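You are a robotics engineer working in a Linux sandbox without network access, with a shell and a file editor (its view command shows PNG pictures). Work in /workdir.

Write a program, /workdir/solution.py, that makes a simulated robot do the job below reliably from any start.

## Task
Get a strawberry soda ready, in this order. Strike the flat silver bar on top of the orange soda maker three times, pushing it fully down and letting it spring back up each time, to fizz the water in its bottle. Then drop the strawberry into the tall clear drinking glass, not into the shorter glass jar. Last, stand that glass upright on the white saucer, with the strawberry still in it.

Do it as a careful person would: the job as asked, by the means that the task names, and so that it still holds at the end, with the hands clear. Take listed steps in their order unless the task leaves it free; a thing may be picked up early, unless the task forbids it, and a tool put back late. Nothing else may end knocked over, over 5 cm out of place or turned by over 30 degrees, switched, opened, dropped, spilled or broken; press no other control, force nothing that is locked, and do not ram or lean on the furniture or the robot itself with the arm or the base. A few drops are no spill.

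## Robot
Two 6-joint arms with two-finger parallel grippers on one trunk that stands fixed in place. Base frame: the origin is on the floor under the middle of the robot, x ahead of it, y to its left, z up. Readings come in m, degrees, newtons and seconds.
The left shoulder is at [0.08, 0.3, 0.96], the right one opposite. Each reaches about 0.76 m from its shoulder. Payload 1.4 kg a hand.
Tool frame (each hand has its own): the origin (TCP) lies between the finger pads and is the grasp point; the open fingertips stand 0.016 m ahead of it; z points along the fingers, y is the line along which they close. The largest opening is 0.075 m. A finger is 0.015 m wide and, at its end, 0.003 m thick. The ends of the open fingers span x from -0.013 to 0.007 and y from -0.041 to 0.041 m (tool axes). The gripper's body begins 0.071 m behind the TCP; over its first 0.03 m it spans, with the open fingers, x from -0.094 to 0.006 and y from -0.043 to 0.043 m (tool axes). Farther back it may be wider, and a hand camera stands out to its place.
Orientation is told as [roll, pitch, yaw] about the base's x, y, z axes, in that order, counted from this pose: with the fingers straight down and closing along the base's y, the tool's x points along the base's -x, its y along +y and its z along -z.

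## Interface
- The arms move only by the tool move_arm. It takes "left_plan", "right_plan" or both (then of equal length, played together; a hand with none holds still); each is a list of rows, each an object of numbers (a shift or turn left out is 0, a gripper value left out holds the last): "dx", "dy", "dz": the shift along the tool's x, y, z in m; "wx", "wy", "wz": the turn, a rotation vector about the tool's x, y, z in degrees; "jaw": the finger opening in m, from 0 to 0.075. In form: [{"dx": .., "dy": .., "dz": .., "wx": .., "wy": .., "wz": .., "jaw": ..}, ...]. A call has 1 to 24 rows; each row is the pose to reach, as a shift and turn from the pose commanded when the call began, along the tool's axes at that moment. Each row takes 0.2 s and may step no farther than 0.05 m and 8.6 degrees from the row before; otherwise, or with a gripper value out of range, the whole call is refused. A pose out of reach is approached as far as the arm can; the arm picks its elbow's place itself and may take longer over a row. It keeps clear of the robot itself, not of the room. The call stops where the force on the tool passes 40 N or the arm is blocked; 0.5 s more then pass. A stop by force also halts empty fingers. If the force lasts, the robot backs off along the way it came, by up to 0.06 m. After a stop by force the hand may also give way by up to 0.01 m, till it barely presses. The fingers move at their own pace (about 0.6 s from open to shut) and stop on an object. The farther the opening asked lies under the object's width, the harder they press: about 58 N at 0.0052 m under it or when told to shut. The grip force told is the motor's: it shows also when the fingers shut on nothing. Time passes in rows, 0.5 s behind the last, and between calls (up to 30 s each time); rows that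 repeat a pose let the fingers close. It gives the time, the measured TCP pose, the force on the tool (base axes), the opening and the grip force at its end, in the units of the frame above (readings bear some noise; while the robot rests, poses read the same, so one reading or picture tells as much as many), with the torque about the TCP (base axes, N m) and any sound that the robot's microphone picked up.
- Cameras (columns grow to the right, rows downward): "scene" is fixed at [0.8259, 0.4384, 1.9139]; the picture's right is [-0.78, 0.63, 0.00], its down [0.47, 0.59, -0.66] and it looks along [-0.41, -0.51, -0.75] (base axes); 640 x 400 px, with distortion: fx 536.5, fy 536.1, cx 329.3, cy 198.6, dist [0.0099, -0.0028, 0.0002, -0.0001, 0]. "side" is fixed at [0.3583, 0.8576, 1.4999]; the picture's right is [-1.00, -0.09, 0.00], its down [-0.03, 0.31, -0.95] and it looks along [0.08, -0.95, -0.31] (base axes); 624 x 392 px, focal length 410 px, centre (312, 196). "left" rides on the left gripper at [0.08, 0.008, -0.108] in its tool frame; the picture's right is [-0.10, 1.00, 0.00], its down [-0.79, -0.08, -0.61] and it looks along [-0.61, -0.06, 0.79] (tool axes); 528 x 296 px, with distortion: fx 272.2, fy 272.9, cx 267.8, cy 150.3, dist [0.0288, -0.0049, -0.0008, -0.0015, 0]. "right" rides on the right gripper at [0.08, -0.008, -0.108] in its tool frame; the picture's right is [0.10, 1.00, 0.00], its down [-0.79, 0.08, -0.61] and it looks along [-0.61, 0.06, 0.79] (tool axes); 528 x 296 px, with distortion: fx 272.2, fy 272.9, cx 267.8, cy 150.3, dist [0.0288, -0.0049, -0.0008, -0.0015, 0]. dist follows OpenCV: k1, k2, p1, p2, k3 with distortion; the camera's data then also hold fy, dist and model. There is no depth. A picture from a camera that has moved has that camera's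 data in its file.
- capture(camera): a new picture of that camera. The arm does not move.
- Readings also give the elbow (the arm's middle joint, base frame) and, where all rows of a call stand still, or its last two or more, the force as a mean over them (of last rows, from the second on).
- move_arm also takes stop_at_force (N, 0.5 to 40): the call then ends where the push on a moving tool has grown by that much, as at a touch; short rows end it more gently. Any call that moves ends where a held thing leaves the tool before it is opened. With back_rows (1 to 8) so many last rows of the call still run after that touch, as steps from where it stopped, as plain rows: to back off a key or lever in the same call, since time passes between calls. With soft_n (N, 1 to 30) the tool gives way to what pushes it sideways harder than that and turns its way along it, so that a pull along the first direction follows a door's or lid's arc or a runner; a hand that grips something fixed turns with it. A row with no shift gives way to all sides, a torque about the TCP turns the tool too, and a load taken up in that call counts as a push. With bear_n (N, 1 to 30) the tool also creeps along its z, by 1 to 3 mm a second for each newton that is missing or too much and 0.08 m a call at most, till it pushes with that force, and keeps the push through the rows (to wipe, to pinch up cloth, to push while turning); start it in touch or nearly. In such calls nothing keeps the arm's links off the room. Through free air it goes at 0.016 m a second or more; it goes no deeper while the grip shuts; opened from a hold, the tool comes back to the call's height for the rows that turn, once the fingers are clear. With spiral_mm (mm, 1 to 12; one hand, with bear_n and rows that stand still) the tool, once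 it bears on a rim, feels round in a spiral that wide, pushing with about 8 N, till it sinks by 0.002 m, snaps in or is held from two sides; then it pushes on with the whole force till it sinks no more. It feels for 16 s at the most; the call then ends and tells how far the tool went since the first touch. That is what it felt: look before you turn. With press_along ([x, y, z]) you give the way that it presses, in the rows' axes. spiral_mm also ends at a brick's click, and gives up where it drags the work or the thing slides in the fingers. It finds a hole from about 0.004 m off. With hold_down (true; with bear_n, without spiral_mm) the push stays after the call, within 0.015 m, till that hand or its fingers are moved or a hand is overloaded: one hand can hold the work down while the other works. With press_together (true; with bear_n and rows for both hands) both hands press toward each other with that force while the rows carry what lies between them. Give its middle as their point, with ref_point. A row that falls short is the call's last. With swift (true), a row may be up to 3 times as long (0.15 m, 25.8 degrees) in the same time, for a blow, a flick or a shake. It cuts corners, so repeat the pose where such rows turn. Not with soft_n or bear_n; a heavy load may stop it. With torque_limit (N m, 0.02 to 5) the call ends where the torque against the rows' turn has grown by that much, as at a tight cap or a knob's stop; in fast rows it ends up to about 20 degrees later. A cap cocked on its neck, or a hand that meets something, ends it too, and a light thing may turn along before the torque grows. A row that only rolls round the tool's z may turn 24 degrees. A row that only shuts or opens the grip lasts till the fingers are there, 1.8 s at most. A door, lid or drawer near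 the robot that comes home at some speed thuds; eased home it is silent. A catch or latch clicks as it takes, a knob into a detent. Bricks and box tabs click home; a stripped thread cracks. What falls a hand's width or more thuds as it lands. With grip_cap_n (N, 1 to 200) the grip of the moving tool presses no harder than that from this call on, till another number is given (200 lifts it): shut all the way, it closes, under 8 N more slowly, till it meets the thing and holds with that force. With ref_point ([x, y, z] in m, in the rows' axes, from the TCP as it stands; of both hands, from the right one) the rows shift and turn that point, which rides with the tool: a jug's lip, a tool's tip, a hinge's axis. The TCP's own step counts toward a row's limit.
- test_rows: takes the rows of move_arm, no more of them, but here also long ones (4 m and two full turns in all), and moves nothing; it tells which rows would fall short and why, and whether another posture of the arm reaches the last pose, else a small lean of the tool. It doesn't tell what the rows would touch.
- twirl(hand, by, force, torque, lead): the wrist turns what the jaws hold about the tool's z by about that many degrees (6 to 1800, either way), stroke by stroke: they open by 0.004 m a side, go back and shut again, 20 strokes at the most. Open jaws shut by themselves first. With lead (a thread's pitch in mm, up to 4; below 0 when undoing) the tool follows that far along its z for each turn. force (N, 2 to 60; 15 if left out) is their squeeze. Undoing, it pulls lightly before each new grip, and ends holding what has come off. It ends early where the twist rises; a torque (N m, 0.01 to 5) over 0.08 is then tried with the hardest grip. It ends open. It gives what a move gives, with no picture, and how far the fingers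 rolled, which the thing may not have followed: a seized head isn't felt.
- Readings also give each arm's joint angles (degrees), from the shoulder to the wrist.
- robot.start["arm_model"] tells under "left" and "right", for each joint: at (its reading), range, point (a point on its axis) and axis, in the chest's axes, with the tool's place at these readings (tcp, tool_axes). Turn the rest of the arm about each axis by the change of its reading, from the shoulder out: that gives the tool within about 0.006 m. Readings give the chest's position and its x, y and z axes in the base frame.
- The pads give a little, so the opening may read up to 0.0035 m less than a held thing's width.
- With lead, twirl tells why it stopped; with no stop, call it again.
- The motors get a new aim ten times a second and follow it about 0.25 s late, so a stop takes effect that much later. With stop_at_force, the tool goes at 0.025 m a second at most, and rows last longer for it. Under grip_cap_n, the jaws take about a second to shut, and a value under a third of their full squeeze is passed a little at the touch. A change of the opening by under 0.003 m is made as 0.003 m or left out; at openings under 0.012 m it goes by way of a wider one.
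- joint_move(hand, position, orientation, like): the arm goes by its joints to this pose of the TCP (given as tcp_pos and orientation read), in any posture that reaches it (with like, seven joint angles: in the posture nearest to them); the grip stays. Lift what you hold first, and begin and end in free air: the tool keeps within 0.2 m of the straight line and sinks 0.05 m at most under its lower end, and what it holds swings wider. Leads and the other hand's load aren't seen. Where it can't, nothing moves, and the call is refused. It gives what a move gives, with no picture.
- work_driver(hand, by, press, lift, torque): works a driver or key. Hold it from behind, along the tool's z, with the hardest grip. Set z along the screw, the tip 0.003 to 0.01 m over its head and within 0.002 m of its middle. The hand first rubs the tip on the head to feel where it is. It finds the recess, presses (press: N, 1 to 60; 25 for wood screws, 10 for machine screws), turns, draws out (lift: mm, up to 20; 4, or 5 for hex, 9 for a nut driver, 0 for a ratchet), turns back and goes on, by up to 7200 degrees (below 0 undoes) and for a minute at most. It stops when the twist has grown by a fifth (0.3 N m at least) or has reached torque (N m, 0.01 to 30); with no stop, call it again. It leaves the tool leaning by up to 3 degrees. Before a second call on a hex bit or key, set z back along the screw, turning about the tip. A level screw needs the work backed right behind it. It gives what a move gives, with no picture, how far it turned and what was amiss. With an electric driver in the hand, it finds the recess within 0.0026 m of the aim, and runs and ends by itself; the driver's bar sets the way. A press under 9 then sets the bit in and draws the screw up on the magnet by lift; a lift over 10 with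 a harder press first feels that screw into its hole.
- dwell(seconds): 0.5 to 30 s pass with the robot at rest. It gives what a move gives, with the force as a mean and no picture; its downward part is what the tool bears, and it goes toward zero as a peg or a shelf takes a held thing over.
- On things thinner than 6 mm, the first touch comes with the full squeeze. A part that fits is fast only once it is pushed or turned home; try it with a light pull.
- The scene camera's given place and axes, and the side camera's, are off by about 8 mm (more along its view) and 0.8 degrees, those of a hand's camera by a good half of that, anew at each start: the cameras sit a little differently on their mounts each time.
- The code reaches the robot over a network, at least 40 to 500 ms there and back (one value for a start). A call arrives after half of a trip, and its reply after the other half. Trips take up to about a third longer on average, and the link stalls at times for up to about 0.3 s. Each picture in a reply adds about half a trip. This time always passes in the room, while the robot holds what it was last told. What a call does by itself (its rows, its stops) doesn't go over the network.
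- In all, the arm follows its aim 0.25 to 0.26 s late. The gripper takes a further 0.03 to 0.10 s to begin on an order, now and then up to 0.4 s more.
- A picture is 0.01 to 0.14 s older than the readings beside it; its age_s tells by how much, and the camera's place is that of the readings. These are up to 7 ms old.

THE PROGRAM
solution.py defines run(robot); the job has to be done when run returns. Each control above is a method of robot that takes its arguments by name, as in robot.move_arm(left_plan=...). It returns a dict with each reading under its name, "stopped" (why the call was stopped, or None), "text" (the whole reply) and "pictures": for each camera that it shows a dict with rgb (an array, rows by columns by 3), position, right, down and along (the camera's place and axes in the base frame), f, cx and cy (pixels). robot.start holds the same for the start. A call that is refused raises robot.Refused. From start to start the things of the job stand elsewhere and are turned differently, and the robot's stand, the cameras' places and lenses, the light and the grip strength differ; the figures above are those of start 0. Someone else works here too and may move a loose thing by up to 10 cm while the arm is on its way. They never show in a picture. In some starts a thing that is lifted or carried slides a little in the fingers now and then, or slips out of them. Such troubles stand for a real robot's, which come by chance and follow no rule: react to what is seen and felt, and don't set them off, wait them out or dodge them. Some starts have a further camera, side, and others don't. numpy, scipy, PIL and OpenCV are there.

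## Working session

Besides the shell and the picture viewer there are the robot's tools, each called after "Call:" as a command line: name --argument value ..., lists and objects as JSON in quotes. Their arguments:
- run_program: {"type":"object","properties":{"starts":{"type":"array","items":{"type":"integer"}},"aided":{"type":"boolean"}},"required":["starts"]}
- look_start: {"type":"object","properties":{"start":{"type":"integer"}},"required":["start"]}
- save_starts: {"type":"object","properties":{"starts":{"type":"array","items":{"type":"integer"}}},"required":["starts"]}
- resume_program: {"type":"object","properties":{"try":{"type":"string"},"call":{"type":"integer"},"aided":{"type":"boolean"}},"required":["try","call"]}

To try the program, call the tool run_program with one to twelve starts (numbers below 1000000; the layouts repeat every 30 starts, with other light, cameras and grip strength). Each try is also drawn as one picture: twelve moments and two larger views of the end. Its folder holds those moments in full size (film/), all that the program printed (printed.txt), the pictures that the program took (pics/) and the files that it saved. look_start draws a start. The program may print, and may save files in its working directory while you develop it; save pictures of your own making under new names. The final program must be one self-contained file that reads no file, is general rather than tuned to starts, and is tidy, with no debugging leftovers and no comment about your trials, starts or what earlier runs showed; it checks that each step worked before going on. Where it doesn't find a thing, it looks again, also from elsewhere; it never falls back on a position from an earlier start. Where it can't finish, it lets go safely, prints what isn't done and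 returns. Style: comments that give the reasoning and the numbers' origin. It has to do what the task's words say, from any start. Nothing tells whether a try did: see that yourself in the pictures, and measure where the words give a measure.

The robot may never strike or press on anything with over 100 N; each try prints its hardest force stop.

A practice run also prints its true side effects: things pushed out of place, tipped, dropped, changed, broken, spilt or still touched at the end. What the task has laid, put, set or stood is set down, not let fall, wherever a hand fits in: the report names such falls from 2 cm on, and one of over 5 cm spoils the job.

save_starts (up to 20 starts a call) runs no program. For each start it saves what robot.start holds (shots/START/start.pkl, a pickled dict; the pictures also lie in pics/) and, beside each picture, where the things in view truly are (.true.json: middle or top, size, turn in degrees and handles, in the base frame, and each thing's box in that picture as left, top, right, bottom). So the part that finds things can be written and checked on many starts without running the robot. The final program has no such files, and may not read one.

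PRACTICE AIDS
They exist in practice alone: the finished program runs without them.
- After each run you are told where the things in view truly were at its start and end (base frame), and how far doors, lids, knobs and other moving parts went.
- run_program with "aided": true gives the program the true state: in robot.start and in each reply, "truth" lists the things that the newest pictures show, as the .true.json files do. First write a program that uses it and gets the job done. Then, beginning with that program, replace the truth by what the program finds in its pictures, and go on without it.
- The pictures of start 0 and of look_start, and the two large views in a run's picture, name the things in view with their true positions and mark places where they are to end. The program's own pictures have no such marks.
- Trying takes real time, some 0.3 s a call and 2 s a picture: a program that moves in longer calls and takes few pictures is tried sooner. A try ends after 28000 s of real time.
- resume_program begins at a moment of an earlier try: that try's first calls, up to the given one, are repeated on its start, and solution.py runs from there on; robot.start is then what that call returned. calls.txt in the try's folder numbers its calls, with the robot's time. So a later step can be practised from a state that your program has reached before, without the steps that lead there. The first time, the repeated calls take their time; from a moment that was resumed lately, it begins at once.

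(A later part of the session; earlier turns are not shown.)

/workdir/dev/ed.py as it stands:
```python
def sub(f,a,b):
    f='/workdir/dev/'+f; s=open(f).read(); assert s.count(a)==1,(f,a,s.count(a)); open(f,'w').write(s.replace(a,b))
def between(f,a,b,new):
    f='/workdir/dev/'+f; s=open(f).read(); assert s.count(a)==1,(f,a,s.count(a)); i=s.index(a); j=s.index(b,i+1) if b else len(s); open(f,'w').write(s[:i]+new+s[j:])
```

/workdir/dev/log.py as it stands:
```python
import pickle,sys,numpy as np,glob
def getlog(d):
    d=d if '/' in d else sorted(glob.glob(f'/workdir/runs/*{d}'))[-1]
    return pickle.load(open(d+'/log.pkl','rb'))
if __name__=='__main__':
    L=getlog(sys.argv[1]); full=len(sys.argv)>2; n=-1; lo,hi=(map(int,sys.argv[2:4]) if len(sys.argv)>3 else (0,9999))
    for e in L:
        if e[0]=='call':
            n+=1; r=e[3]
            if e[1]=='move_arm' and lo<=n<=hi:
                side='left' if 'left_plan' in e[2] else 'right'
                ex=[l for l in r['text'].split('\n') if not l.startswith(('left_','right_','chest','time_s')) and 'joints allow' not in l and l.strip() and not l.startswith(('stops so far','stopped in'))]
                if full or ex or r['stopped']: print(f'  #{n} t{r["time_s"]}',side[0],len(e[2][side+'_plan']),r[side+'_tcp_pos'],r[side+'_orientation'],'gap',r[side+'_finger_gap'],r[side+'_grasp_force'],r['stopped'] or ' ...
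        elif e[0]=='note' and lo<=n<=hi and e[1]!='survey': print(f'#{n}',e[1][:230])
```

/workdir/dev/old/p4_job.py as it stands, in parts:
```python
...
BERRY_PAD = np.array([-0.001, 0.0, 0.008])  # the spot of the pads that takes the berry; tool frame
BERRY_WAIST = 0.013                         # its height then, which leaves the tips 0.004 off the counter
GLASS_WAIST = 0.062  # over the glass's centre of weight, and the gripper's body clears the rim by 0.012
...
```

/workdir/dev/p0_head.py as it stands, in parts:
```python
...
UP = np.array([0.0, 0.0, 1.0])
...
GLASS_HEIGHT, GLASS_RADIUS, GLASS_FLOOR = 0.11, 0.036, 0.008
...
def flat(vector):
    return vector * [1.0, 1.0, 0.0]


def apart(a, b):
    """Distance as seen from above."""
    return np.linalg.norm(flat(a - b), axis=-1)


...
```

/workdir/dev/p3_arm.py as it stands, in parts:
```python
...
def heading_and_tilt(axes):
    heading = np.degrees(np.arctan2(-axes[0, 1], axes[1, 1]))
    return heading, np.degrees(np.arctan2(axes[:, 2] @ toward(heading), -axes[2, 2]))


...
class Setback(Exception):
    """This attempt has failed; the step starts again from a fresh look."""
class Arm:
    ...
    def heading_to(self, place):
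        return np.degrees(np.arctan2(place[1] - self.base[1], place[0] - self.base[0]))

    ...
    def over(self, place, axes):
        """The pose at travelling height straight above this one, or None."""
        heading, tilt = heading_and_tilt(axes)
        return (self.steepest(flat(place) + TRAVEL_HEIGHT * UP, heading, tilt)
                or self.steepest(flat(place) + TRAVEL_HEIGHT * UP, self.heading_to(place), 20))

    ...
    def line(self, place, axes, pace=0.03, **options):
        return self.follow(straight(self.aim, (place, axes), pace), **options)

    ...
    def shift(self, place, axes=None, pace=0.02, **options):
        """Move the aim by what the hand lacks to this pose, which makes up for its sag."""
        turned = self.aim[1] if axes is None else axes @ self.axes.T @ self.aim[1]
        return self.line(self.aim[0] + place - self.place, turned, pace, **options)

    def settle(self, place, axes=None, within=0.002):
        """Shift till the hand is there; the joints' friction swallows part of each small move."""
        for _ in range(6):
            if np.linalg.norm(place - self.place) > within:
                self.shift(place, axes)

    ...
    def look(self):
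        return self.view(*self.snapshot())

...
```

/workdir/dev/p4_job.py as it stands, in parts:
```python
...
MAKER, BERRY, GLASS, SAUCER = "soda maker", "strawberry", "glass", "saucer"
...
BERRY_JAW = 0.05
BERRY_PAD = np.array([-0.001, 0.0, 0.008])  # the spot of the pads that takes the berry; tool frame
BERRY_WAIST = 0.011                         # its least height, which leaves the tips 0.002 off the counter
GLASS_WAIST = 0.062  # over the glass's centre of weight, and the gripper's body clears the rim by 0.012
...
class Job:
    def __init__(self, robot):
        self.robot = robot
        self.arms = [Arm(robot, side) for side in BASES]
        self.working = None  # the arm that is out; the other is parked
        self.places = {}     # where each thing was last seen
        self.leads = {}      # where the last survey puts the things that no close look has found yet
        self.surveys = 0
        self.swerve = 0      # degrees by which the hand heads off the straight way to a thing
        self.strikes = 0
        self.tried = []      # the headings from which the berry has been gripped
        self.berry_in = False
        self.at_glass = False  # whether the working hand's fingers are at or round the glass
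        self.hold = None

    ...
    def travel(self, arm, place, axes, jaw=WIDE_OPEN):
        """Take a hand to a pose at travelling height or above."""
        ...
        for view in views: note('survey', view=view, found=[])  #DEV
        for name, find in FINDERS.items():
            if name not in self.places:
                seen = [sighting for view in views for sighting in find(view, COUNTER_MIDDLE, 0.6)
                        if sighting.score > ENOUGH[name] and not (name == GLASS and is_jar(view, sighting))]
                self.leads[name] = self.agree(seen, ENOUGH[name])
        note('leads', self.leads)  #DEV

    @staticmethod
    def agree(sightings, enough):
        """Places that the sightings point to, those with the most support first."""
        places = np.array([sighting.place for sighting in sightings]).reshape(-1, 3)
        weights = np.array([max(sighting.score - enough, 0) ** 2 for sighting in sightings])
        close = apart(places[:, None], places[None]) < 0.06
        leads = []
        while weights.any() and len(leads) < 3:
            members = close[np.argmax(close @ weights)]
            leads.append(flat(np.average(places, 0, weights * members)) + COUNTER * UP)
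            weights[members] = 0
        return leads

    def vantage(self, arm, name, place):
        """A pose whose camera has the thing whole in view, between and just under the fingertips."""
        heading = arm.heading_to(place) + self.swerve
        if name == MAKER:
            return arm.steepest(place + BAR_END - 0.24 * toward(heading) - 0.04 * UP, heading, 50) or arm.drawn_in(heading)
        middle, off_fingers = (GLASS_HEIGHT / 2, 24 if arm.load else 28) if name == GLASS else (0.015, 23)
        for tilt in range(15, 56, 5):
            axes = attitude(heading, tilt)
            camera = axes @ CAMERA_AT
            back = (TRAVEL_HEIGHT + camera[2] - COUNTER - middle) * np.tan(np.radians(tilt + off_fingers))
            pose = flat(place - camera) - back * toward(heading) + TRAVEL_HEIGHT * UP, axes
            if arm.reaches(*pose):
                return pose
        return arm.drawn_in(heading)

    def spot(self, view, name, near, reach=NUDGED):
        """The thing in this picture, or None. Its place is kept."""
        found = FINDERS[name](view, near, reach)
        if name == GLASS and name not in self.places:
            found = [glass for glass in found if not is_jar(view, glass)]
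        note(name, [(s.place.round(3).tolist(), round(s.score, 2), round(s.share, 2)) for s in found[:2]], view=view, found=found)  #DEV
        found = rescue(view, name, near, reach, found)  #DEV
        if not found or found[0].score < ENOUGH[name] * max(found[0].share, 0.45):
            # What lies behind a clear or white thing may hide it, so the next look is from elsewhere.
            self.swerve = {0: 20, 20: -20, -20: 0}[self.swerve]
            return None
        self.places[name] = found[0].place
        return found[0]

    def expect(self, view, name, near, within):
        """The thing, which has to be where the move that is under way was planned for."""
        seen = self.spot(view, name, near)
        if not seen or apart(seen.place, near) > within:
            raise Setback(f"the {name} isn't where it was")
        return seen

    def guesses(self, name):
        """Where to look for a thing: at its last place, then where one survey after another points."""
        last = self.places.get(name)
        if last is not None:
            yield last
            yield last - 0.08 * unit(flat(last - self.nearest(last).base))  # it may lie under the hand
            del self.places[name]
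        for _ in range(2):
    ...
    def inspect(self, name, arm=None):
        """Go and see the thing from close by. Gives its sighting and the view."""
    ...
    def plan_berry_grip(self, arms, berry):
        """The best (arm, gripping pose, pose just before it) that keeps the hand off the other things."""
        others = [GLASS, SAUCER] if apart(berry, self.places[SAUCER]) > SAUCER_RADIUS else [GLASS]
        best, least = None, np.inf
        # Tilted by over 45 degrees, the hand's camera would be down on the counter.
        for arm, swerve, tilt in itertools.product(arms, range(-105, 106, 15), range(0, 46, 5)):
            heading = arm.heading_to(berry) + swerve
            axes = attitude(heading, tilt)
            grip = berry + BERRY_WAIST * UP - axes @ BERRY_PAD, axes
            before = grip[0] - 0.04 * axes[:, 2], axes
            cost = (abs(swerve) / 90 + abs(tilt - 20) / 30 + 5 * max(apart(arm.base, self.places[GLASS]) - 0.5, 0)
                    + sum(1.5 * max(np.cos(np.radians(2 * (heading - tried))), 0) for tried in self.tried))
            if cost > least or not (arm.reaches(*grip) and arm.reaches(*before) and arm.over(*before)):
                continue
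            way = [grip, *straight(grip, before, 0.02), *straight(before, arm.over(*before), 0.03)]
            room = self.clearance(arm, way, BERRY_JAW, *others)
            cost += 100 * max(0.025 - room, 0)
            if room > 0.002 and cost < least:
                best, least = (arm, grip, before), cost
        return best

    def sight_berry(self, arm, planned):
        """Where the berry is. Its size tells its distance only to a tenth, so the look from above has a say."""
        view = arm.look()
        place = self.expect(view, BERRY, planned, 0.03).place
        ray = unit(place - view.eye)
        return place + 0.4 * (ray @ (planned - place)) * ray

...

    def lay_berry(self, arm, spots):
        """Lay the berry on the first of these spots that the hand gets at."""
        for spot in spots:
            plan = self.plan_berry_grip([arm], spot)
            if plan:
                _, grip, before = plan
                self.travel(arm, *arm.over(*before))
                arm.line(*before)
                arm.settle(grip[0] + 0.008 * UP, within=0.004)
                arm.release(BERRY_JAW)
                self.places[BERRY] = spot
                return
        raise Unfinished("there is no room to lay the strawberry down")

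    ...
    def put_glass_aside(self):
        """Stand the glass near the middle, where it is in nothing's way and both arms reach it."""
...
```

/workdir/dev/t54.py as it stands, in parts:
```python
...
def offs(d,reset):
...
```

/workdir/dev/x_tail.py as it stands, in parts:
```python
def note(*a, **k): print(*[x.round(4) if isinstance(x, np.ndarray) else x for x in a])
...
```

Call:
run_program --starts '[43,31,32,36,39,41]' --aided true

```text
start 43: the program ran to its end; ended at 177 s after 130 calls; force stops 0; side effects: none; picture: runs/028_start43/film.png
truly, at the start (base frame, m): soda maker lever middle [0.666, -0.03, 1.245], turned to -0.0 degrees (shut 0.0, open 8.0); strawberry middle [0.322, 0.092, 0.905], turned 113.0 degrees; water glass middle [0.441, -0.123, 0.945], turned -104.0 degrees; saucer middle [0.398, 0.234, 0.902], turned 93.0 degrees; scrub brush middle [0.41, 0.39, 0.925], turned 90.0 degrees; yogurt jar middle [0.48, 0.53, 0.933], turned -90.0 degrees; water filter tap middle [0.63, 0.217, 1.068], turned to -0.0 degrees (shut 0.0, open 90.0); yogurt maker button middle [0.588, 0.48, 0.934], slid to -0.0 (shut 0.0, open 0.004); utensil drawer middle [0.5, 0.2, 0.748], slid to 0.0 (shut 0.0, open 0.359); ice maker button middle [0.576, -0.51, 1.15], slid to -0.0 (shut 0.0, open 0.004); berry bowl middle [0.43, -0.75, 0.916], turned 90.0 degrees; filtered water jug middle [0.665, 0.25, 0.964], turned -90.0 degrees; gravity water filter middle [0.68, 0.25, 0.989], turned -90.0 degrees; ice maker water jug middle [0.609, -0.506, 0.995], turned -90.0 degrees; water filter crock middle [0.68, 0.25, 1.143], turned -90.0 degrees; spoon drawer middle [0.501, -0.385, 0.748], slid to 0.0 (shut 0.0, open 0.359)
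truly, at the end (base frame, m): soda maker lever middle [0.666, -0.03, 1.245], turned to -0.0 degrees (shut 0.0, open 8.0); strawberry middle [0.435, -0.126, 0.914], turned 99.0 degrees; water glass middle [0.441, -0.123, 0.945], turned -104.0 degrees; saucer middle [0.398, 0.234, 0.902], turned 93.0 degrees; scrub brush middle [0.41, 0.39, 0.925], turned 90.0 degrees; yogurt jar middle [0.48, 0.53, 0.933], turned -90.0 degrees; ice maker button middle [0.576, -0.51, 1.15], slid to -0.0 (shut 0.0, open 0.004); yogurt starter cup middle [0.45, 0.69, 0.92], turned 90.0 degrees; yogurt maker button middle [0.588, 0.48, 0.934], slid to -0.0 (shut 0.0, open 0.004); ice maker water jug middle [0.609, -0.506, 0.995], turned -90.0 degrees; ice bin middle [0.61, -0.394, 0.965], turned -90.0 degrees; berry bowl middle [0.43, -0.75, 0.916], turned 90.0 degrees; yogurt maker lid middle [0.677, 0.53, 1.025], turned to -0.0 degrees (shut 0.0, open 100.0); water filter tap middle [0.63, 0.217, 1.068], turned to -0.0 degrees (shut 0.0, open 90.0); spoon drawer middle [0.501, -0.385, 0.748], slid to 0.0 (shut 0.0, open 0.359)
truly, parts that move: soda maker lever turns from 0 (shut) to 8 (open) degrees: -0 at the start, -0 to -0 on the way, -0 at the end; water filter tap turns from 0 (shut) to 90 (open) degrees: -0 at the start, -0 to -0 on the way, -0 at the end; yogurt maker button slides from 0 (shut) to 4 (open) mm: -0 at the start, -0 to -0 on the way, -0 at the end; utensil drawer slides from 0 (shut) to 359 (open) mm: 0 at the start, 0 to 0 on the way, 0 at the end; ice maker button slides from 0 (shut) to 4 (open) mm: -0 at the start, -0 to -0 on the way, -0 at the end; spoon drawer slides from 0 (shut) to 359 (open) mm: 0 at the start, 0 to 0 on the way, 0 at the end; yogurt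 maker lid turns from 0 (shut) to 100 (open) degrees: -0 at the start, -0 to -0 on the way, -0 at the end; soda maker seal slides from 0 (shut) to 8 (open) mm: -0 at the start, -0 to -0 on the way, -0 at the end
cpu 51

start 31: the program ran to its end; ended at 190 s after 141 calls; force stops 0; side effects: berry on the floor; picture: runs/028_start31/film.png
truly, at the start (base frame, m): soda maker lever middle [0.766, 0.22, 1.245], turned to -0.0 degrees (shut 0.0, open 8.0); strawberry middle [0.416, 0.127, 0.905], turned -113.0 degrees; water glass middle [0.499, 0.105, 0.945], turned -49.0 degrees; saucer middle [0.506, 0.436, 0.902], turned 94.0 degrees; berry bowl middle [0.53, -0.5, 0.916], turned 90.0 degrees; utensil drawer middle [0.6, 0.45, 0.748], slid to 0.0 (shut 0.0, open 0.359); spoon drawer middle [0.601, -0.135, 0.748], slid to 0.0 (shut 0.0, open 0.359); scrub brush middle [0.51, 0.64, 0.925], turned 90.0 degrees; ice maker water jug middle [0.709, -0.256, 0.995], turned -90.0 degrees; soda maker bottle middle [0.73, 0.22, 1.012], turned -90.0 degrees; ice bin middle [0.71, -0.144, 0.965], turned -90.0 degrees
truly, at the end (base frame, m): soda maker lever middle [0.766, 0.22, 1.245], turned to -0.0 degrees (shut 0.0, open 8.0); water glass middle [0.499, 0.105, 0.945], turned -49.0 degrees; saucer middle [0.506, 0.436, 0.902], turned 94.0 degrees; berry bowl middle [0.53, -0.5, 0.916], turned 90.0 degrees; scrub brush middle [0.51, 0.64, 0.925], turned 90.0 degrees; ice maker button middle [0.676, -0.26, 1.15], slid to -0.0 (shut 0.0, open 0.004)
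truly, parts that move: soda maker lever turns from 0 (shut) to 8 (open) degrees: -0 at the start, -0 to -0 on the way, -0 at the end; utensil drawer slides from 0 (shut) to 359 (open) mm: 0 at the start, 0 to 0 on the way, 0 at the end; spoon drawer slides from 0 (shut) to 359 (open) mm: 0 at the start, 0 to 0 on the way, 0 at the end; soda maker seal slides from 0 (shut) to 8 (open) mm: -0 at the start, -0 to -0 on the way, -0 at the end; ice maker button slides from 0 (shut) to 4 (open) mm: -0 at the start, -0 to -0 on the way, -0 at the end; water filter tap turns from 0 (shut) to 90 (open) degrees: -0 at the start, -0 to -0 on the way, -0 at the end; yogurt maker button slides from 0 (shut) to 4 (open) mm: -0 at the start, -0 to -0 on the way, -0 at the end
Not done: drop the strawberry into the glass; stand the glass on the saucer (the strawberry is nowhere to be seen).
cpu 44

start 32: the program ran to its end; ended at 185 s after 136 calls; force stops 0; side effects: none; picture: runs/028_start32/film.png
truly, at the start (base frame, m): soda maker lever middle [0.716, -0.08, 1.245], turned to -0.0 degrees (shut 0.0, open 8.0); strawberry middle [0.431, -0.032, 0.905], turned -94.0 degrees; water glass middle [0.508, -0.28, 0.945], turned -27.0 degrees; saucer middle [0.493, 0.149, 0.902], turned 38.0 degrees; scrub brush middle [0.46, 0.34, 0.925], turned 90.0 degrees; yogurt jar middle [0.53, 0.48, 0.933], turned -90.0 degrees; spoon drawer middle [0.551, -0.435, 0.748], slid to 0.0 (shut 0.0, open 0.359); utensil drawer middle [0.55, 0.15, 0.748], slid to 0.0 (shut 0.0, open 0.359); yogurt maker button middle [0.638, 0.43, 0.934], slid to -0.0 (shut 0.0, open 0.004); yogurt starter cup middle [0.5, 0.64, 0.92], turned 90.0 degrees; ice bin middle [0.66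, -0.444, 0.965], turned -90.0 degrees; filtered water jug middle [0.715, 0.2, 0.964], turned -90.0 degrees; gravity water filter middle [0.73, 0.2, 0.989], turned -90.0 degrees; soda maker bottle middle [0.68, -0.08, 1.012], turned -90.0 degrees
truly, at the end (base frame, m): soda maker lever middle [0.716, -0.08, 1.245], turned to -0.0 degrees (shut 0.0, open 8.0); strawberry middle [0.501, -0.282, 0.914], turned -111.0 degrees; water glass middle [0.508, -0.28, 0.945], turned -27.0 degrees; saucer middle [0.493, 0.149, 0.902], turned 38.0 degrees; scrub brush middle [0.46, 0.34, 0.925], turned 90.0 degrees; yogurt jar middle [0.53, 0.48, 0.933], turned -90.0 degrees; yogurt starter cup middle [0.5, 0.64, 0.92], turned 90.0 degrees; ice maker button middle [0.626, -0.56, 1.15], slid to -0.0 (shut 0.0, open 0.004); yogurt maker button middle [0.638, 0.43, 0.934], slid to -0.0 (shut 0.0, open 0.004); ice maker water jug middle [0.659, -0.556, 0.995], turned -90.0 degrees; ice bin middle [0.66, -0.444, 0.965], turned -90.0 degrees
truly, parts that move: soda maker lever turns from 0 (shut) to 8 (open) degrees: -0 at the start, -0 to -0 on the way, -0 at the end; spoon drawer slides from 0 (shut) to 359 (open) mm: 0 at the start, 0 to 0 on the way, 0 at the end; utensil drawer slides from 0 (shut) to 359 (open) mm: 0 at the start, 0 to 0 on the way, 0 at the end; yogurt maker button slides from 0 (shut) to 4 (open) mm: -0 at the start, -0 to -0 on the way, -0 at the end; ice maker button slides from 0 (shut) to 4 (open) mm: -0 at the start, -0 to -0 on the way, -0 at the end; soda maker seal slides from 0 (shut) to 8 (open) mm: -0 at the start, -0 to -0 on the way, -0 at the end; water filter tap turns from 0 (shut) to 90 (open) degrees: -0 at the start, -0 to -0 on the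 way, -0 at the end
cpu 49

start 36: the program ran to its end; ended at 319 s after 288 calls; force stops 0; side effects: none; picture: runs/028_start36/film.png
truly, at the start (base frame, m): soda maker lever middle [0.766, 0.22, 1.245], turned to -0.0 degrees (shut 0.0, open 8.0); strawberry middle [0.459, 0.263, 0.905], turned 101.0 degrees; water glass middle [0.55, 0.098, 0.945], turned -168.0 degrees; saucer middle [0.492, 0.396, 0.902], turned -27.0 degrees; berry bowl middle [0.53, -0.5, 0.916], turned 90.0 degrees; spoon drawer middle [0.601, -0.135, 0.748], slid to 0.0 (shut 0.0, open 0.359); utensil drawer middle [0.6, 0.45, 0.748], slid to 0.0 (shut 0.0, open 0.359); scrub brush middle [0.51, 0.64, 0.925], turned 90.0 degrees; ice maker water jug middle [0.709, -0.256, 0.995], turned -90.0 degrees; soda maker bottle middle [0.73, 0.22, 1.012], turned -90.0 degrees; ice bin middle [0.71, -0.144, 0.965], turned -90.0 degrees
truly, at the end (base frame, m): soda maker lever middle [0.766, 0.22, 1.245], turned to -0.0 degrees (shut 0.0, open 8.0); strawberry middle [0.526, 0.105, 0.901], turned 30.0 degrees; water glass middle [0.569, 0.093, 0.945], turned -168.0 degrees; saucer middle [0.492, 0.396, 0.902], turned -27.0 degrees; berry bowl middle [0.53, -0.5, 0.916], turned 90.0 degrees; scrub brush middle [0.51, 0.64, 0.925], turned 90.0 degrees
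truly, parts that move: soda maker lever turns from 0 (shut) to 8 (open) degrees: -0 at the start, -0 to -0 on the way, -0 at the end; spoon drawer slides from 0 (shut) to 359 (open) mm: 0 at the start, 0 to 0 on the way, 0 at the end; utensil drawer slides from 0 (shut) to 359 (open) mm: 0 at the start, 0 to 0 on the way, 0 at the end; soda maker seal slides from 0 (shut) to 8 (open) mm: -0 at the start, -0 to -0 on the way, -0 at the end; ice maker button slides from 0 (shut) to 4 (open) mm: -0 at the start, -0 to -0 on the way, -0 at the end; water filter tap turns from 0 (shut) to 90 (open) degrees: -0 at the start, -0 to -0 on the way, -0 at the end
Not done: drop the strawberry into the glass; stand the glass on the saucer (the strawberry isn't where it was).
cpu 56

start 39: the program ran to its end; ended at 207 s after 144 calls; force stops 0; side effects: none; picture: runs/028_start39/film.png
truly, at the start (base frame, m): soda maker lever middle [0.716, 0.12, 1.245], turned to -0.0 degrees (shut 0.0, open 8.0); strawberry middle [0.484, 0.164, 0.905], turned 5.0 degrees; water glass middle [0.524, -0.109, 0.945], turned 176.0 degrees; saucer middle [0.502, 0.32, 0.902], turned 176.0 degrees; utensil drawer middle [0.55, 0.35, 0.748], slid to 0.0 (shut 0.0, open 0.359); spoon drawer middle [0.551, -0.235, 0.748], slid to 0.0 (shut 0.0, open 0.359); scrub brush middle [0.46, 0.54, 0.925], turned 90.0 degrees; berry bowl middle [0.48, -0.6, 0.916], turned 90.0 degrees; ice bin middle [0.66, -0.244, 0.965], turned -90.0 degrees; ice maker water jug middle [0.659, -0.356, 0.995], turned -90.0 degrees; ice maker button middle [0.626, -0.36, 1.15], slid to -0.0 (shut 0.0, open 0.004); water filter tap middle [0.68, 0.367, 1.068], turned to -0.0 degrees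 (shut 0.0, open 90.0); soda maker bottle middle [0.68, 0.12, 1.012], turned -90.0 degrees; filtered water jug middle [0.715, 0.4, 0.964], turned -90.0 degrees; wrap drawer middle [0.545, 0.35, 0.518], slid to 0.0 (shut 0.0, open 0.359); gravity water filter middle [0.73, 0.4, 0.989], turned -90.0 degrees
truly, at the end (base frame, m): soda maker lever middle [0.716, 0.12, 1.245], turned to -0.0 degrees (shut 0.0, open 8.0); strawberry middle [0.524, -0.2, 0.915], turned -19.0 degrees; water glass middle [0.527, -0.198, 0.945], turned 172.0 degrees; saucer middle [0.502, 0.32, 0.902], turned 176.0 degrees; scrub brush middle [0.46, 0.54, 0.925], turned 90.0 degrees; berry bowl middle [0.48, -0.6, 0.916], turned 90.0 degrees; ice maker button middle [0.626, -0.36, 1.15], slid to -0.0 (shut 0.0, open 0.004); yogurt jar middle [0.53, 0.68, 0.933], turned -90.0 degrees; water filter tap middle [0.68, 0.367, 1.068], turned to -0.0 degrees (shut 0.0, open 90.0); ice maker water jug middle [0.659, -0.356, 0.995], turned -90.0 degrees
truly, parts that move: soda maker lever turns from 0 (shut) to 8 (open) degrees: -0 at the start, -0 to -0 on the way, -0 at the end; utensil drawer slides from 0 (shut) to 359 (open) mm: 0 at the start, 0 to 0 on the way, 0 at the end; spoon drawer slides from 0 (shut) to 359 (open) mm: 0 at the start, 0 to 0 on the way, 0 at the end; ice maker button slides from 0 (shut) to 4 (open) mm: -0 at the start, -0 to -0 on the way, -0 at the end; water filter tap turns from 0 (shut) to 90 (open) degrees: -0 at the start, -0 to -0 on the way, -0 at the end; wrap drawer slides from 0 (shut) to 359 (open) mm: 0 at the start, 0 to 0 on the way, 0 at the end; soda maker seal slides from 0 (shut) to 8 (open) mm: -0 at the start, -0 to -0 on the way, -0 at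 the end; yogurt maker button slides from 0 (shut) to 4 (open) mm: -0 at the start, -0 to -0 on the way, -0 at the end
cpu 45

start 41: the program ran to its end; ended at 308 s after 193 calls; force stops 0; side effects: none; picture: runs/028_start41/film.png
truly, at the start (base frame, m): soda maker lever middle [0.716, 0.02, 1.245], turned to -0.0 degrees (shut 0.0, open 8.0); strawberry middle [0.471, 0.039, 0.905], turned 8.0 degrees; water glass middle [0.495, -0.141, 0.945], turned 120.0 degrees; saucer middle [0.424, 0.22, 0.902], turned 73.0 degrees; scrub brush middle [0.46, 0.44, 0.925], turned 90.0 degrees; spoon drawer middle [0.551, -0.335, 0.748], slid to 0.0 (shut 0.0, open 0.359); utensil drawer middle [0.55, 0.25, 0.748], slid to 0.0 (shut 0.0, open 0.359); yogurt jar middle [0.53, 0.58, 0.933], turned -90.0 degrees; ice bin middle [0.66, -0.344, 0.965], turned -90.0 degrees; ice maker water jug middle [0.659, -0.456, 0.995], turned -90.0 degrees; yogurt maker button middle [0.638, 0.53, 0.934], slid to -0.0 (shut 0.0, open 0.004); filtered water jug middle [0.715, 0.3, 0.964], turned -90.0 degrees; gravity water filter middle [0.73, 0.3, 0.989], turned -90.0 degrees; wrap drawer middle [0.545, 0.25, 0.518], slid to 0.0 (shut 0.0, open 0.359)
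truly, at the end (base frame, m): soda maker lever middle [0.716, 0.02, 1.245], turned to -0.0 degrees (shut 0.0, open 8.0); strawberry middle [0.503, -0.137, 0.915], turned -127.0 degrees; water glass middle [0.495, -0.141, 0.945], turned 120.0 degrees; saucer middle [0.424, 0.22, 0.902], turned 73.0 degrees; scrub brush middle [0.46, 0.44, 0.925], turned 90.0 degrees; yogurt jar middle [0.53, 0.58, 0.933], turned -90.0 degrees; ice maker button middle [0.626, -0.46, 1.15], slid to -0.0 (shut 0.0, open 0.004); berry bowl middle [0.48, -0.7, 0.916], turned 90.0 degrees; ice maker water jug middle [0.659, -0.456, 0.995], turned -90.0 degrees; yogurt maker button middle [0.638, 0.53, 0.934], slid to -0.0 (shut 0.0, open 0.004); yogurt starter cup middle [0.5, 0.74, 0.92], turned 90.0 degrees
truly, parts that move: soda maker lever turns from 0 (shut) to 8 (open) degrees: -0 at the start, -0 to -0 on the way, -0 at the end; spoon drawer slides from 0 (shut) to 359 (open) mm: 0 at the start, 0 to 0 on the way, 0 at the end; utensil drawer slides from 0 (shut) to 359 (open) mm: 0 at the start, 0 to 0 on the way, 0 at the end; yogurt maker button slides from 0 (shut) to 4 (open) mm: -0 at the start, -0 to -0 on the way, -0 at the end; wrap drawer slides from 0 (shut) to 359 (open) mm: 0 at the start, 0 to 0 on the way, 0 at the end; water filter tap turns from 0 (shut) to 90 (open) degrees: -0 at the start, -0 to -0 on the way, -0 at the end; soda maker seal slides from 0 (shut) to 8 (open) mm: -0 at the start, -0 to -0 on the way, -0 at the end; ice maker button slides from 0 (shut) to 4 (open) mm: -0 at the start, -0 to -0 on the way, -0 at the end
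cpu 80
```

```bash
cd /workdir/dev && for s in 31 36 41; do echo == $s; python3 log.py 028_start$s | grep -v "^  #" | grep -E "straw|SETB|berry|lowest|straddle|in glass" | sed -e 's/\[\[\[/[/; s/0,/,/g' | cut -c1-120 | tail -n +3 | head -62; done
```

```text
== 31
#46 strawberry [0.423, 0.118, 0.8960], 0.790, 1.0000]] true [0.416, 0.127, 0.905]
#46 berry plan left [-26.5845, 35.0000] -26.5845
#49 strawberry [0.417, 0.120, 0.8980], 0.770, 1.0000]] true [0.416, 0.127, 0.905]
#51 strawberry [0.417, 0.120, 0.8970], 0.760, 1.0000]] true [0.416, 0.127, 0.905]
#57 lowest [0.0015, -0.001, 0.0009] -0.0033
#63 straddle [-0.0012, 0.001, 0.0071]
#64 strawberry gap 0.0244
#69 SETBACK forced fall
#71 in glass? 0.0966 0.7289
#73 strawberry [0.413, 0.128, 0.8960], 0.780, 1.0000]] true [0.406, 0.135, 0.901]
#73 berry plan left [19.0556, 40.0000] -26.5602
#76 strawberry [0.404, 0.124, 0.8980], 0.730, 1.0000]] true [0.406, 0.135, 0.901]
#78 strawberry [0.404, 0.127, 0.8970], 0.700, 1.0000]] true [0.406, 0.135, 0.901]
#83 lowest [0.0006, 0.001, 0.0015] -0.0087
#89 straddle [-0.0013, 0.0008, 0.0064]
#90 strawberry gap 0.0252
#95 SETBACK forced fall
#99 strawberry [] true [0.271, 0.425, 0.011]
#101 strawberry [] true [0.271, 0.425, 0.011]
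#119 leads {strawberry: []}
#139 leads {strawberry: []}
== 36
#44 strawberry [0.439, 0.272, 0.8820], 0.780, 1.0000]] true [0.459, 0.263, 0.905]
#44 berry plan left [-4.1563, 20.0000] -4.1563
#47 strawberry [0.422, 0.217, 0.8840], 0.750, 1.0000]] true [0.428, 0.212, 0.905]
#47 SETBACK the strawberry isn't where it was
#54 strawberry [0.408, 0.225, 0.8850], 0.780, 1.0000]] true [0.426, 0.209, 0.905]
#54 berry plan left [-12.2222, 20.0000] -12.2222
#57 strawberry [0.420, 0.217, 0.8810], 0.760, 1.0000]] true [0.426, 0.209, 0.905]
#60 strawberry [0.423, 0.214, 0.8810], 0.740, 1.0000]] true [0.426, 0.209, 0.905]
#65 lowest [0.0031, -0.0019, -0.0011] -0.0021
#70 straddle [-0., -0.0002, 0.0056]
#71 strawberry gap 0.0218
#76 SETBACK forced fall
#78 in glass? 0.0820 0.7867
#80 strawberry [0.465, 0.146, 0.8820], 0.770, 1.0000]] true [0.48, 0.129, 0.905]
#80 berry plan left [-50.7956, 45.0000] -20.3696
#83 strawberry [0.479, 0.136, 0.8720], 0.730, 1.0000]] true [0.48, 0.129, 0.905]
#85 strawberry [0.482, 0.132, 0.8730], 0.720, 1.0000]] true [0.48, 0.129, 0.905]
#94 lowest [0.0002, -0.0007, 0.0012] -0.0092
#102 straddle [-0.0017, 0.0009, 0.0056]
#103 strawberry gap 0.0195
#104 SETBACK the strawberry slipped out of the fingers
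#109 in glass? 0.0706 0.6514
#109 in glass? 0.0797 0.1767
#111 strawberry [0.469, 0.137, 0.8780], 0.710, 1.0000]] true [0.488, 0.113, 0.901]
#111 berry plan left [-6.7484, 45.0000] -21.9658
#114 strawberry [0.490, 0.123, 0.8670], 0.660, 1.0000]] true [0.488, 0.113, 0.901]
#117 strawberry [0.491, 0.120, 0.8700], 0.660, 1.0000]] true [0.488, 0.113, 0.901]
#123 lowest [0.0066, -0.0028, 0.0033] -0.0081
#131 straddle [-0.0018, 0.0008, 0.0101]
#132 strawberry gap 0.0008
#132 SETBACK the fingers missed the strawberry
#137 in glass? 0.0509 0.7491
#139 strawberry [0.493, 0.129, 0.8760], 0.750, 1.0000]] true [0.51, 0.109, 0.901]
#139 berry plan left [-6.5956, 45.0000] -21.8011
#142 strawberry [0.505, 0.119, 0.8700], 0.630, 1.0000]] true [0.51, 0.109, 0.901]
#145 strawberry [0.514, 0.117, 0.8720], 0.580, 1.0000]] true [0.51, 0.109, 0.901]
#151 lowest [0.0033, -0.0021, 0.0022] -0.0098
#159 straddle [-0.0018, 0.0013, 0.0076]
#160 strawberry gap 0.0000
#160 SETBACK the fingers missed the strawberry
#165 in glass? 0.0493 0.7429
#167 strawberry [0.507, 0.124, 0.8760], 0.720, 1.0000]] true [0.52, 0.107, 0.901]
#167 berry plan left [-6.4725, 45.0000] -21.6716
#170 strawberry [0.520, 0.118, 0.8690], 0.720, 1.0000]] true [0.52, 0.107, 0.901]
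#172 strawberry [0.520, 0.117, 0.8710], 0.660, 1.0000]] true [0.52, 0.107, 0.901]
#183 lowest [0.0036, -0.0012, 0.0038] -0.0099
#192 straddle [-0.0013, 0.0007, 0.012]
#193 strawberry gap 0.0117
#193 SETBACK the fingers missed the strawberry
#198 in glass? 0.0484 0.7389
#200 strawberry [0.513, 0.125, 0.8750], 0.750, 1.0000]] true [0.529, 0.106, 0.902]
#200 berry plan left [-21.1764, 45.0000] -21.1764
#203 strawberry [0.533, 0.115, 0.8660], 0.680, 1.0000]] true [0.529, 0.106, 0.902]
#207 strawberry [0.536, 0.113, 0.8690], 0.670, 1.0000]] true [0.529, 0.106, 0.902]
#213 lowest [0.005, -0.0013, 0.0026] -0.0086
#221 straddle [-0.0028, 0.0012, 0.007]
#222 strawberry gap 0.0238
#224 SETBACK the strawberry slipped out of the fingers
#226 in glass? 0.0525 0.7271
#228 strawberry [0.507, 0.124, 0.8820], 0.730, 1.0000]] true [0.526, 0.105, 0.901]
#228 berry plan left [-36.4759, 45.0000] -21.2767
#231 strawberry [0.526, 0.115, 0.8660], 0.690, 1.0000]] true [0.526, 0.105, 0.901]
== 41
#62 strawberry [0.473, 0.033, 0.8900], 0.790, 1.0000]] true [0.471, 0.039, 0.905]
#78 strawberry [0.468, 0.035, 0.8890], 0.790, 1.0000]] true [0.471, 0.039, 0.905]
#78 berry plan right [39.3735, 20.0000] 39.3735
#81 strawberry [0.469, 0.035, 0.8930], 0.770, 1.0000]] true [0.471, 0.039, 0.905]
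#87 strawberry [0.473, 0.037, 0.8890], 0.750, 1.0000]] true [0.471, 0.039, 0.905]
#93 lowest [0.0001, 0.0006, 0.001] -0.0061
#96 straddle [0.0005, 0.0003, 0.0044]
#97 strawberry gap 0.0246
#102 SETBACK forced fall
#104 in glass? 0.0792 0.7729
#106 strawberry [0.419, -0.128, 0.8860], 0.770, 1.0000]] true [0.421, -0.125, 0.901]
#108 strawberry [0.416, -0.129, 0.8890], 0.780, 1.0000]] true [0.421, -0.125, 0.901]
#108 berry plan right [-4.3769, 45.0000] 26.0908
#111 strawberry [0.418, -0.128, 0.8880], 0.730, 1.0000]] true [0.421, -0.125, 0.901]
#113 strawberry [0.420, -0.128, 0.8870], 0.700, 1.0000]] true [0.421, -0.125, 0.901]
#120 lowest [0.001, -0.0005, -0.0005] -0.0002
#126 straddle [-0.0017, -0.0011, 0.0053]
#127 strawberry gap 0.0000
#127 SETBACK the fingers missed the strawberry
#132 in glass? 0.0669 0.7696
#134 strawberry [0.439, -0.107, 0.8880], 0.770, 1.0000]] true [0.442, -0.103, 0.902]
#134 berry plan right [-47.9358, 45.0000] 27.8958
#137 strawberry [0.445, -0.107, 0.8890], 0.740, 1.0000]] true [0.442, -0.103, 0.902]
#139 strawberry [0.447, -0.110, 0.8880], 0.750, 1.0000]] true [0.442, -0.103, 0.902]
#146 lowest [0.0024, 0.0023, 0.0006] -0.0037
#152 straddle [-0.0012, -0.0001, 0.0078]
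#153 strawberry gap 0.0257
#158 SETBACK forced fall
#160 in glass? 0.0863 0.7915
#162 strawberry [0.414, -0.186, 0.8890], 0.770, 1.0000]] true [0.42, -0.184, 0.901]
#162 berry plan right [62.7787, 45.0000] 17.0769
#165 strawberry [0.419, -0.185, 0.8870], 0.720, 1.0000]] true [0.42, -0.184, 0.901]
#167 strawberry [0.421, -0.180, 0.8860], 0.710, 1.0000]] true [0.42, -0.184, 0.901]
#173 lowest [0.0028, 0.0005, 0.0008] -0.0010
#178 straddle [-0.0014, 0.0004, 0.0059]
#179 strawberry gap 0.0244
#191 in glass? 0.0123 0.7880
```

```bash
cd /workdir/dev && cat > t57.py <<'EOF'
from t54 import *
for d in sorted(glob.glob(f'/workdir/runs/{sys.argv[1]}_*')):
    L=getlog(d); n=-1; o={x[0]:x for x in offs(d,True)}; caps=[]; calls=[e for e in L if e[0]=='call']; low=None
    for e in L:
        if e[0]=='call':
            n+=1
            if e[1]=='capture': caps.append(n)
        if e[0]=='note' and e[1].startswith('lowest'): low=n
        if e[0]=='note' and e[1].startswith('berry plan'): tilt=e[1].split(',')[1][:3]
        if e[0]=='note' and e[1].startswith('strawberry gap'):
            s=o[n][1]; z0=o[low][3][2]; f=lambda ks:' '.join('%.1f'%((o[k][3][2]-z0)*1000) for k in ks if k in o)
            print(d.split('start')[-1],n,e[1][15:],'t',tilt,'|',f(range(caps[-1],low+1)),'|',f(range(low+1,n)),'|',f([n]),'| Fz',calls[low][3][s+'_force'][2])
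EOF
python3 t57.py 028
```

```text
31 64 0.0244 t  35 | 3.3 12.2 10.0 5.9 2.5 0.0 | 0.3 0.5 0.7 0.8 2.0 6.2 | 7.9 | Fz 4.6
31 90 0.0252 t  40 | 8.2 3.4 0.2 0.0 0.0 | 0.2 0.3 0.5 0.7 1.5 4.9 | 6.1 | Fz 6.9
32 68 0.0246 t  20 | 6.2 10.0 6.4 6.2 6.2 8.0 8.2 4.9 2.3 0.0 | 0.1 0.3 0.4 3.4 | 3.6 | Fz 4.6
32 94 0.0236 t  45 | 2.5 13.9 10.0 8.9 4.8 0.0 | 0.1 0.5 1.9 2.4 4.6 | 6.3 | Fz 2.4
32 120 0.0241 t  45 | 5.0 12.0 9.9 7.5 4.3 0.0 | 0.1 0.1 0.3 1.3 4.2 | 4.4 | Fz 1.7
36 71 0.0218 t  20 | 7.1 9.6 7.9 4.4 0.0 | 0.0 -0.7 0.1 1.2 6.7 | 6.9 | Fz 1.7
36 103 0.0195 t  45 | 3.0 12.1 10.9 6.2 4.6 0.3 0.2 0.1 0.0 | 0.1 0.1 0.2 0.2 0.3 0.6 1.8 4.4 | 5.5 | Fz 6.7
36 132 0.0008 t  45 | 6.4 6.2 3.6 3.3 0.4 0.0 | 0.0 -0.1 0.1 0.6 0.3 0.5 1.9 6.8 | 9.0 | Fz 5.6
36 160 0.0000 t  45 | 9.0 6.8 4.4 0.2 0.2 0.0 | 0.1 0.0 0.2 0.0 0.6 0.4 1.0 5.4 | 6.0 | Fz 5.3
36 193 0.0117 t  45 | 2.2 8.6 8.4 2.3 2.1 8.1 8.1 7.4 0.9 0.3 0.0 | 0.2 0.3 0.3 0.3 0.4 0.5 0.6 1.9 8.2 | 11.9 | Fz 7.3
36 222 0.0238 t  45 | 7.8 8.5 4.1 1.3 0.0 0.0 | -0.1 -0.2 -0.4 -0.2 0.3 0.3 0.7 4.4 | 4.8 | Fz 3.7
39 68 0.0237 t  45 | 8.7 6.7 3.8 0.0 | 0.0 0.2 0.4 0.4 0.2 0.7 0.4 8.0 | 8.0 | Fz 4.4
39 100 0.0245 t  30 | 2.2 10.3 9.0 5.6 2.6 0.0 0.0 | 0.2 0.4 0.6 0.9 1.2 2.5 6.4 | 6.8 | Fz 5.9
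39 129 0.0247 t  45 | 0.5 10.7 6.4 3.4 0.9 0.3 0.0 | 0.2 0.5 0.6 0.6 0.7 0.8 2.6 | 4.2 | Fz 5.7
41 97 0.0246 t  20 | 9.6 4.5 0.4 0.2 0.2 0.0 | 0.0 0.1 3.4 | 1.8 | Fz 4.5
41 127 0.0000 t  45 | 4.1 13.9 11.8 7.7 4.9 2.4 0.0 | 0.1 0.2 0.4 0.6 2.3 5.8 | 8.2 | Fz 3.8
41 153 0.0257 t  45 | 3.2 5.5 11.8 12.0 9.2 4.8 0.0 | -0.1 0.0 0.1 0.6 1.0 7.2 | 9.8 | Fz 2.5
41 179 0.0244 t  45 | 7.1 5.7 9.9 8.3 4.1 0.0 | 0.1 0.4 1.5 2.2 5.1 | 4.9 | Fz 2.8
43 64 0.0238 t  20 | 5.2 13.2 5.4 4.7 11.4 11.4 6.8 2.0 0.0 | 0.0 0.0 -0.3 3.2 | 6.3 | Fz 1.8
43 90 0.0246 t  45 | 1.8 13.8 10.8 8.4 3.4 0.0 | 0.3 0.5 1.5 1.0 4.7 | 5.6 | Fz 5.6
43 115 0.0249 t  45 | 2.3 13.3 12.0 7.4 4.9 2.1 0.0 | 0.1 0.4 2.5 | 2.8 | Fz 4.1
```

```bash
cd /workdir/dev && python3 - <<'EOF'
from ed import *
sub('p4_job.py','''BERRY_WAIST = 0.011                         # its least height, which leaves the tips 0.002 off the counter''',
'''BERRY_WAIST = 0.013                         # its height then, which leaves the tips 0.004 off the counter''')
sub('p4_job.py','''        self.tried = []      # the headings from which the berry has been gripped
''','''        self.misses = []     # the headings from which the berry, as it lies now, has been missed
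        self.handled = False  # whether the fingers have been at the berry
''')
sub('p4_job.py','''np.radians(2 * (heading - tried))), 0) for tried in self.tried))''','''np.radians(2 * (heading - miss))), 0) for miss in self.misses))''')
sub('p4_job.py','''arm.settle(grip[0] + 0.008 * UP, within=0.004)''','''arm.settle(grip[0] + 0.006 * UP, within=0.004)''')
between('p4_job.py','''    def sight_berry(self, arm, planned):''','''    def lay_berry(self''','''    @staticmethod
    def straddle(arm, goal, sag):
        """Lower the open fingers round the berry, and end with their tips just clear of the counter."""
        # Straight down for the last bit, as tips that meet the counter while going forward wedge.
        arm.settle(goal + 0.012 * UP, within=0.003)
        # In free air the aim sinks up to 0.007 more than the hand does; beyond that, the tips have touched.
        for _ in range(8):
            if arm.place[2] > goal[2] - 0.004 and arm.aim[0][2] - arm.place[2] > sag - 0.008:
                arm.shift(arm.place - 0.004 * UP)
        # Fingers that shut on the counter jam and then lurch, which crushes the berry. A light touch
        # can't be felt, but a hand that has risen by more than its links flex is free.
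        lowest = arm.place[2]
        note('lowest', arm.place - goal, arm.aim[0][2] - arm.place[2] - sag)  #DEV
        for _ in range(16):
            if arm.place[2] > lowest + 0.0012:
                return
            arm.shift(flat(goal + arm.place) / 2 + (arm.place[2] + 0.0025) * UP)
        raise Setback("the hand is caught")

    def pick_berry(self):
        plan = self.plan_berry_grip(self.arms, self.places[BERRY])
        berry = self.inspect(BERRY, plan and plan[0])[0].place
        if apart(berry, self.places[GLASS]) < GLASS_RADIUS:
            raise Setback("the strawberry seems to be in the glass after all")
        plan = self.plan_berry_grip([self.working], berry) or self.plan_berry_grip(self.arms, berry)
        # Once dropped or pushed it lies on its side, and rolls away unless taken from above.
        if plan is None or self.handled and apart(berry, self.places[GLASS]) < 0.11:
            self.put_glass_aside()
            raise Setback("the glass was in the way")
        arm, grip, before = plan
        note('berry plan', arm.side, heading_and_tilt(grip[1]), arm.heading_to(grip[0]))  #DEV
        self.travel(arm, *arm.over(*before), jaw=BERRY_JAW)
        arm.line(before[0] + 0.01 * UP, before[1])
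        sag = arm.aim[0][2] - arm.place[2]
        goal = grip[0] + self.expect(arm.look(), BERRY, berry, 0.03).place - berry
        arm.settle(goal - 0.025 * grip[1][:, 2], within=0.004)
        goal = grip[0] + self.expect(arm.look(), BERRY, berry + goal - grip[0], 0.02).place - berry
        self.handled = True
        self.misses.append(heading_and_tilt(grip[1])[0])
        self.straddle(arm, goal, sag)
        note('straddle', arm.place - goal)  #DEV
        # 4 N holds its few grams well and stays under the 7 N that would dent it. Across, it is 0.027 at
        # most; held by its ends it tends to squirt out, so other headings are tried first.
        arm.grip(BERRY, 4, 0.018, 0.028 if len(self.misses) < 3 else 0.036)
        # Straight up at first, for the counter's edge may be close behind it.
        arm.shift(arm.place + 0.03 * UP, pace=0.015)
        self.misses = []

''')
EOF
python3 log.py 028_start36 228 290 | grep -v "^  #" | sed -e 's/\[\[\[/[/; s/0,/,/g' | cut -c1-120 | grep -v glass| head -20;  python3 log.py 028_start41 60 79 | grep -v "^  #" | sed -e 's/\[\[\[/[/; s/0,/,/g' | cut -c1-150; python3 log.py 028_start41 0 62 | grep -v "^  #" | grep -v survey| sed -e 's/\[\[\[/[/; s/0,/,/g' | cut -c1-190
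```

```text
#228 strawberry [0.507, 0.124, 0.8820], 0.730, 1.0000]] true [0.526, 0.105, 0.901]
#228 berry plan left [-36.4759, 45.0000] -21.2767
#231 strawberry [0.526, 0.115, 0.8660], 0.690, 1.0000]] true [0.526, 0.105, 0.901]
#233 strawberry [0.536, 0.104, 0.8680], 0.690, 1.0000]] true [0.526, 0.105, 0.901]
#233 SETBACK the strawberry isn't where it was
#240 strawberry [0.507, 0.124, 0.8840], 0.750, 1.0000]] true [0.526, 0.105, 0.901]
#242 strawberry [0.513, 0.125, 0.8700], 0.720, 1.0000]] true [0.526, 0.105, 0.901]
#242 berry plan left [-36.0686, 45.0000] -20.8717
#245 strawberry [0.529, 0.116, 0.8650], 0.700, 1.0000]] true [0.526, 0.105, 0.901]
#249 strawberry [0.554, 0.090, 0.8650], 0.490, 1.0000]] true [0.526, 0.105, 0.901]
#249 SETBACK the strawberry isn't where it was
#256 strawberry [0.508, 0.126, 0.8830], 0.750, 1.0000]] true [0.526, 0.105, 0.901]
#256 berry plan left [-36.2593, 45.0000] -21.0606
#259 strawberry [0.546, 0.098, 0.8570], 0.540, 1.0000]] true [0.526, 0.105, 0.901]
#259 SETBACK the strawberry isn't where it was
#266 strawberry [0.511, 0.124, 0.8830], 0.750, 1.0000]] true [0.526, 0.105, 0.901]
#268 strawberry [0.508, 0.126, 0.8810], 0.760, 1.0000]] true [0.526, 0.105, 0.901]
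#268 berry plan left [-36.2499, 45.0000] -21.0511
#271 strawberry [0.546, 0.099, 0.8580], 0.540, 1.0000]] true [0.526, 0.105, 0.901]
#271 SETBACK the strawberry isn't where it was
#60 saucer [0.425, 0.216, 0.8880], 0.700, 1.0000], [[0.495, 0.184, 0.9060], 0.150, 0.9000]] true [0.424, 0.22, 0.902]
#62 strawberry [0.473, 0.033, 0.8900], 0.790, 1.0000]] true [0.471, 0.039, 0.905]
#66 glass [0.495, -0.140, 0.8850], 0.620, 0.9400], [[0.495, -0.140, 0.8840], 0.610, 0.9400]] true [0.495, -0.141, 0.945]
#72 soda maker [0.745, 0.007, 0.8920], 0.730, 1.0000]] true [0.716, 0.02, 1.245]
#76 glass [0.494, -0.141, 0.8890], 0.610, 0.9400], [[0.495, -0.140, 0.8810], 0.600, 0.9500]] true [0.495, -0.141, 0.945]
#78 strawberry [0.468, 0.035, 0.8890], 0.790, 1.0000]] true [0.471, 0.039, 0.905]
#78 berry plan right [39.3735, 20.0000] 39.3735
#26 leads {soda maker: [[0.7338, 0.0127, 0.89], [0.8321, -0.0205, 0.89]], strawberry: [[0.4732, 0.0367, 0.89]], glass: [[0.4966, -0.1492, 0.89], [0.678, -0.4393, 0.89], [0.7335, 0.2565, 0.89
#30 saucer [0.424, 0.218, 0.8870], 0.200, 1.0000], [[0.573, 0.181, 0.8630], 0.170, 1.0000]] true [0.424, 0.22, 0.902]
#34 saucer [0.369, 0.043, 0.8890], 0.180, 0.7700], [[0.367, -0.016, 0.8930], 0.160, 0.8100]] true [0.424, 0.22, 0.902]
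#38 saucer [0.400, 0.219, 0.8970], 0.270, 0.8100], [[0.375, 0.053, 0.9150], 0.160, 0.7300]] true [0.424, 0.22, 0.902]
#56 leads {soda maker: [[0.7411, 0.0123, 0.89]], strawberry: [[0.4727, 0.0377, 0.89]], glass: [[0.4952, -0.1379, 0.89], [0.2674, 0.1427, 0.89], [0.7218, 0.3139, 0.89]], saucer: [[0.4254, 0.2
#60 saucer [0.425, 0.216, 0.8880], 0.700, 1.0000], [[0.495, 0.184, 0.9060], 0.150, 0.9000]] true [0.424, 0.22, 0.902]
#62 strawberry [0.473, 0.033, 0.8900], 0.790, 1.0000]] true [0.471, 0.039, 0.905]
```

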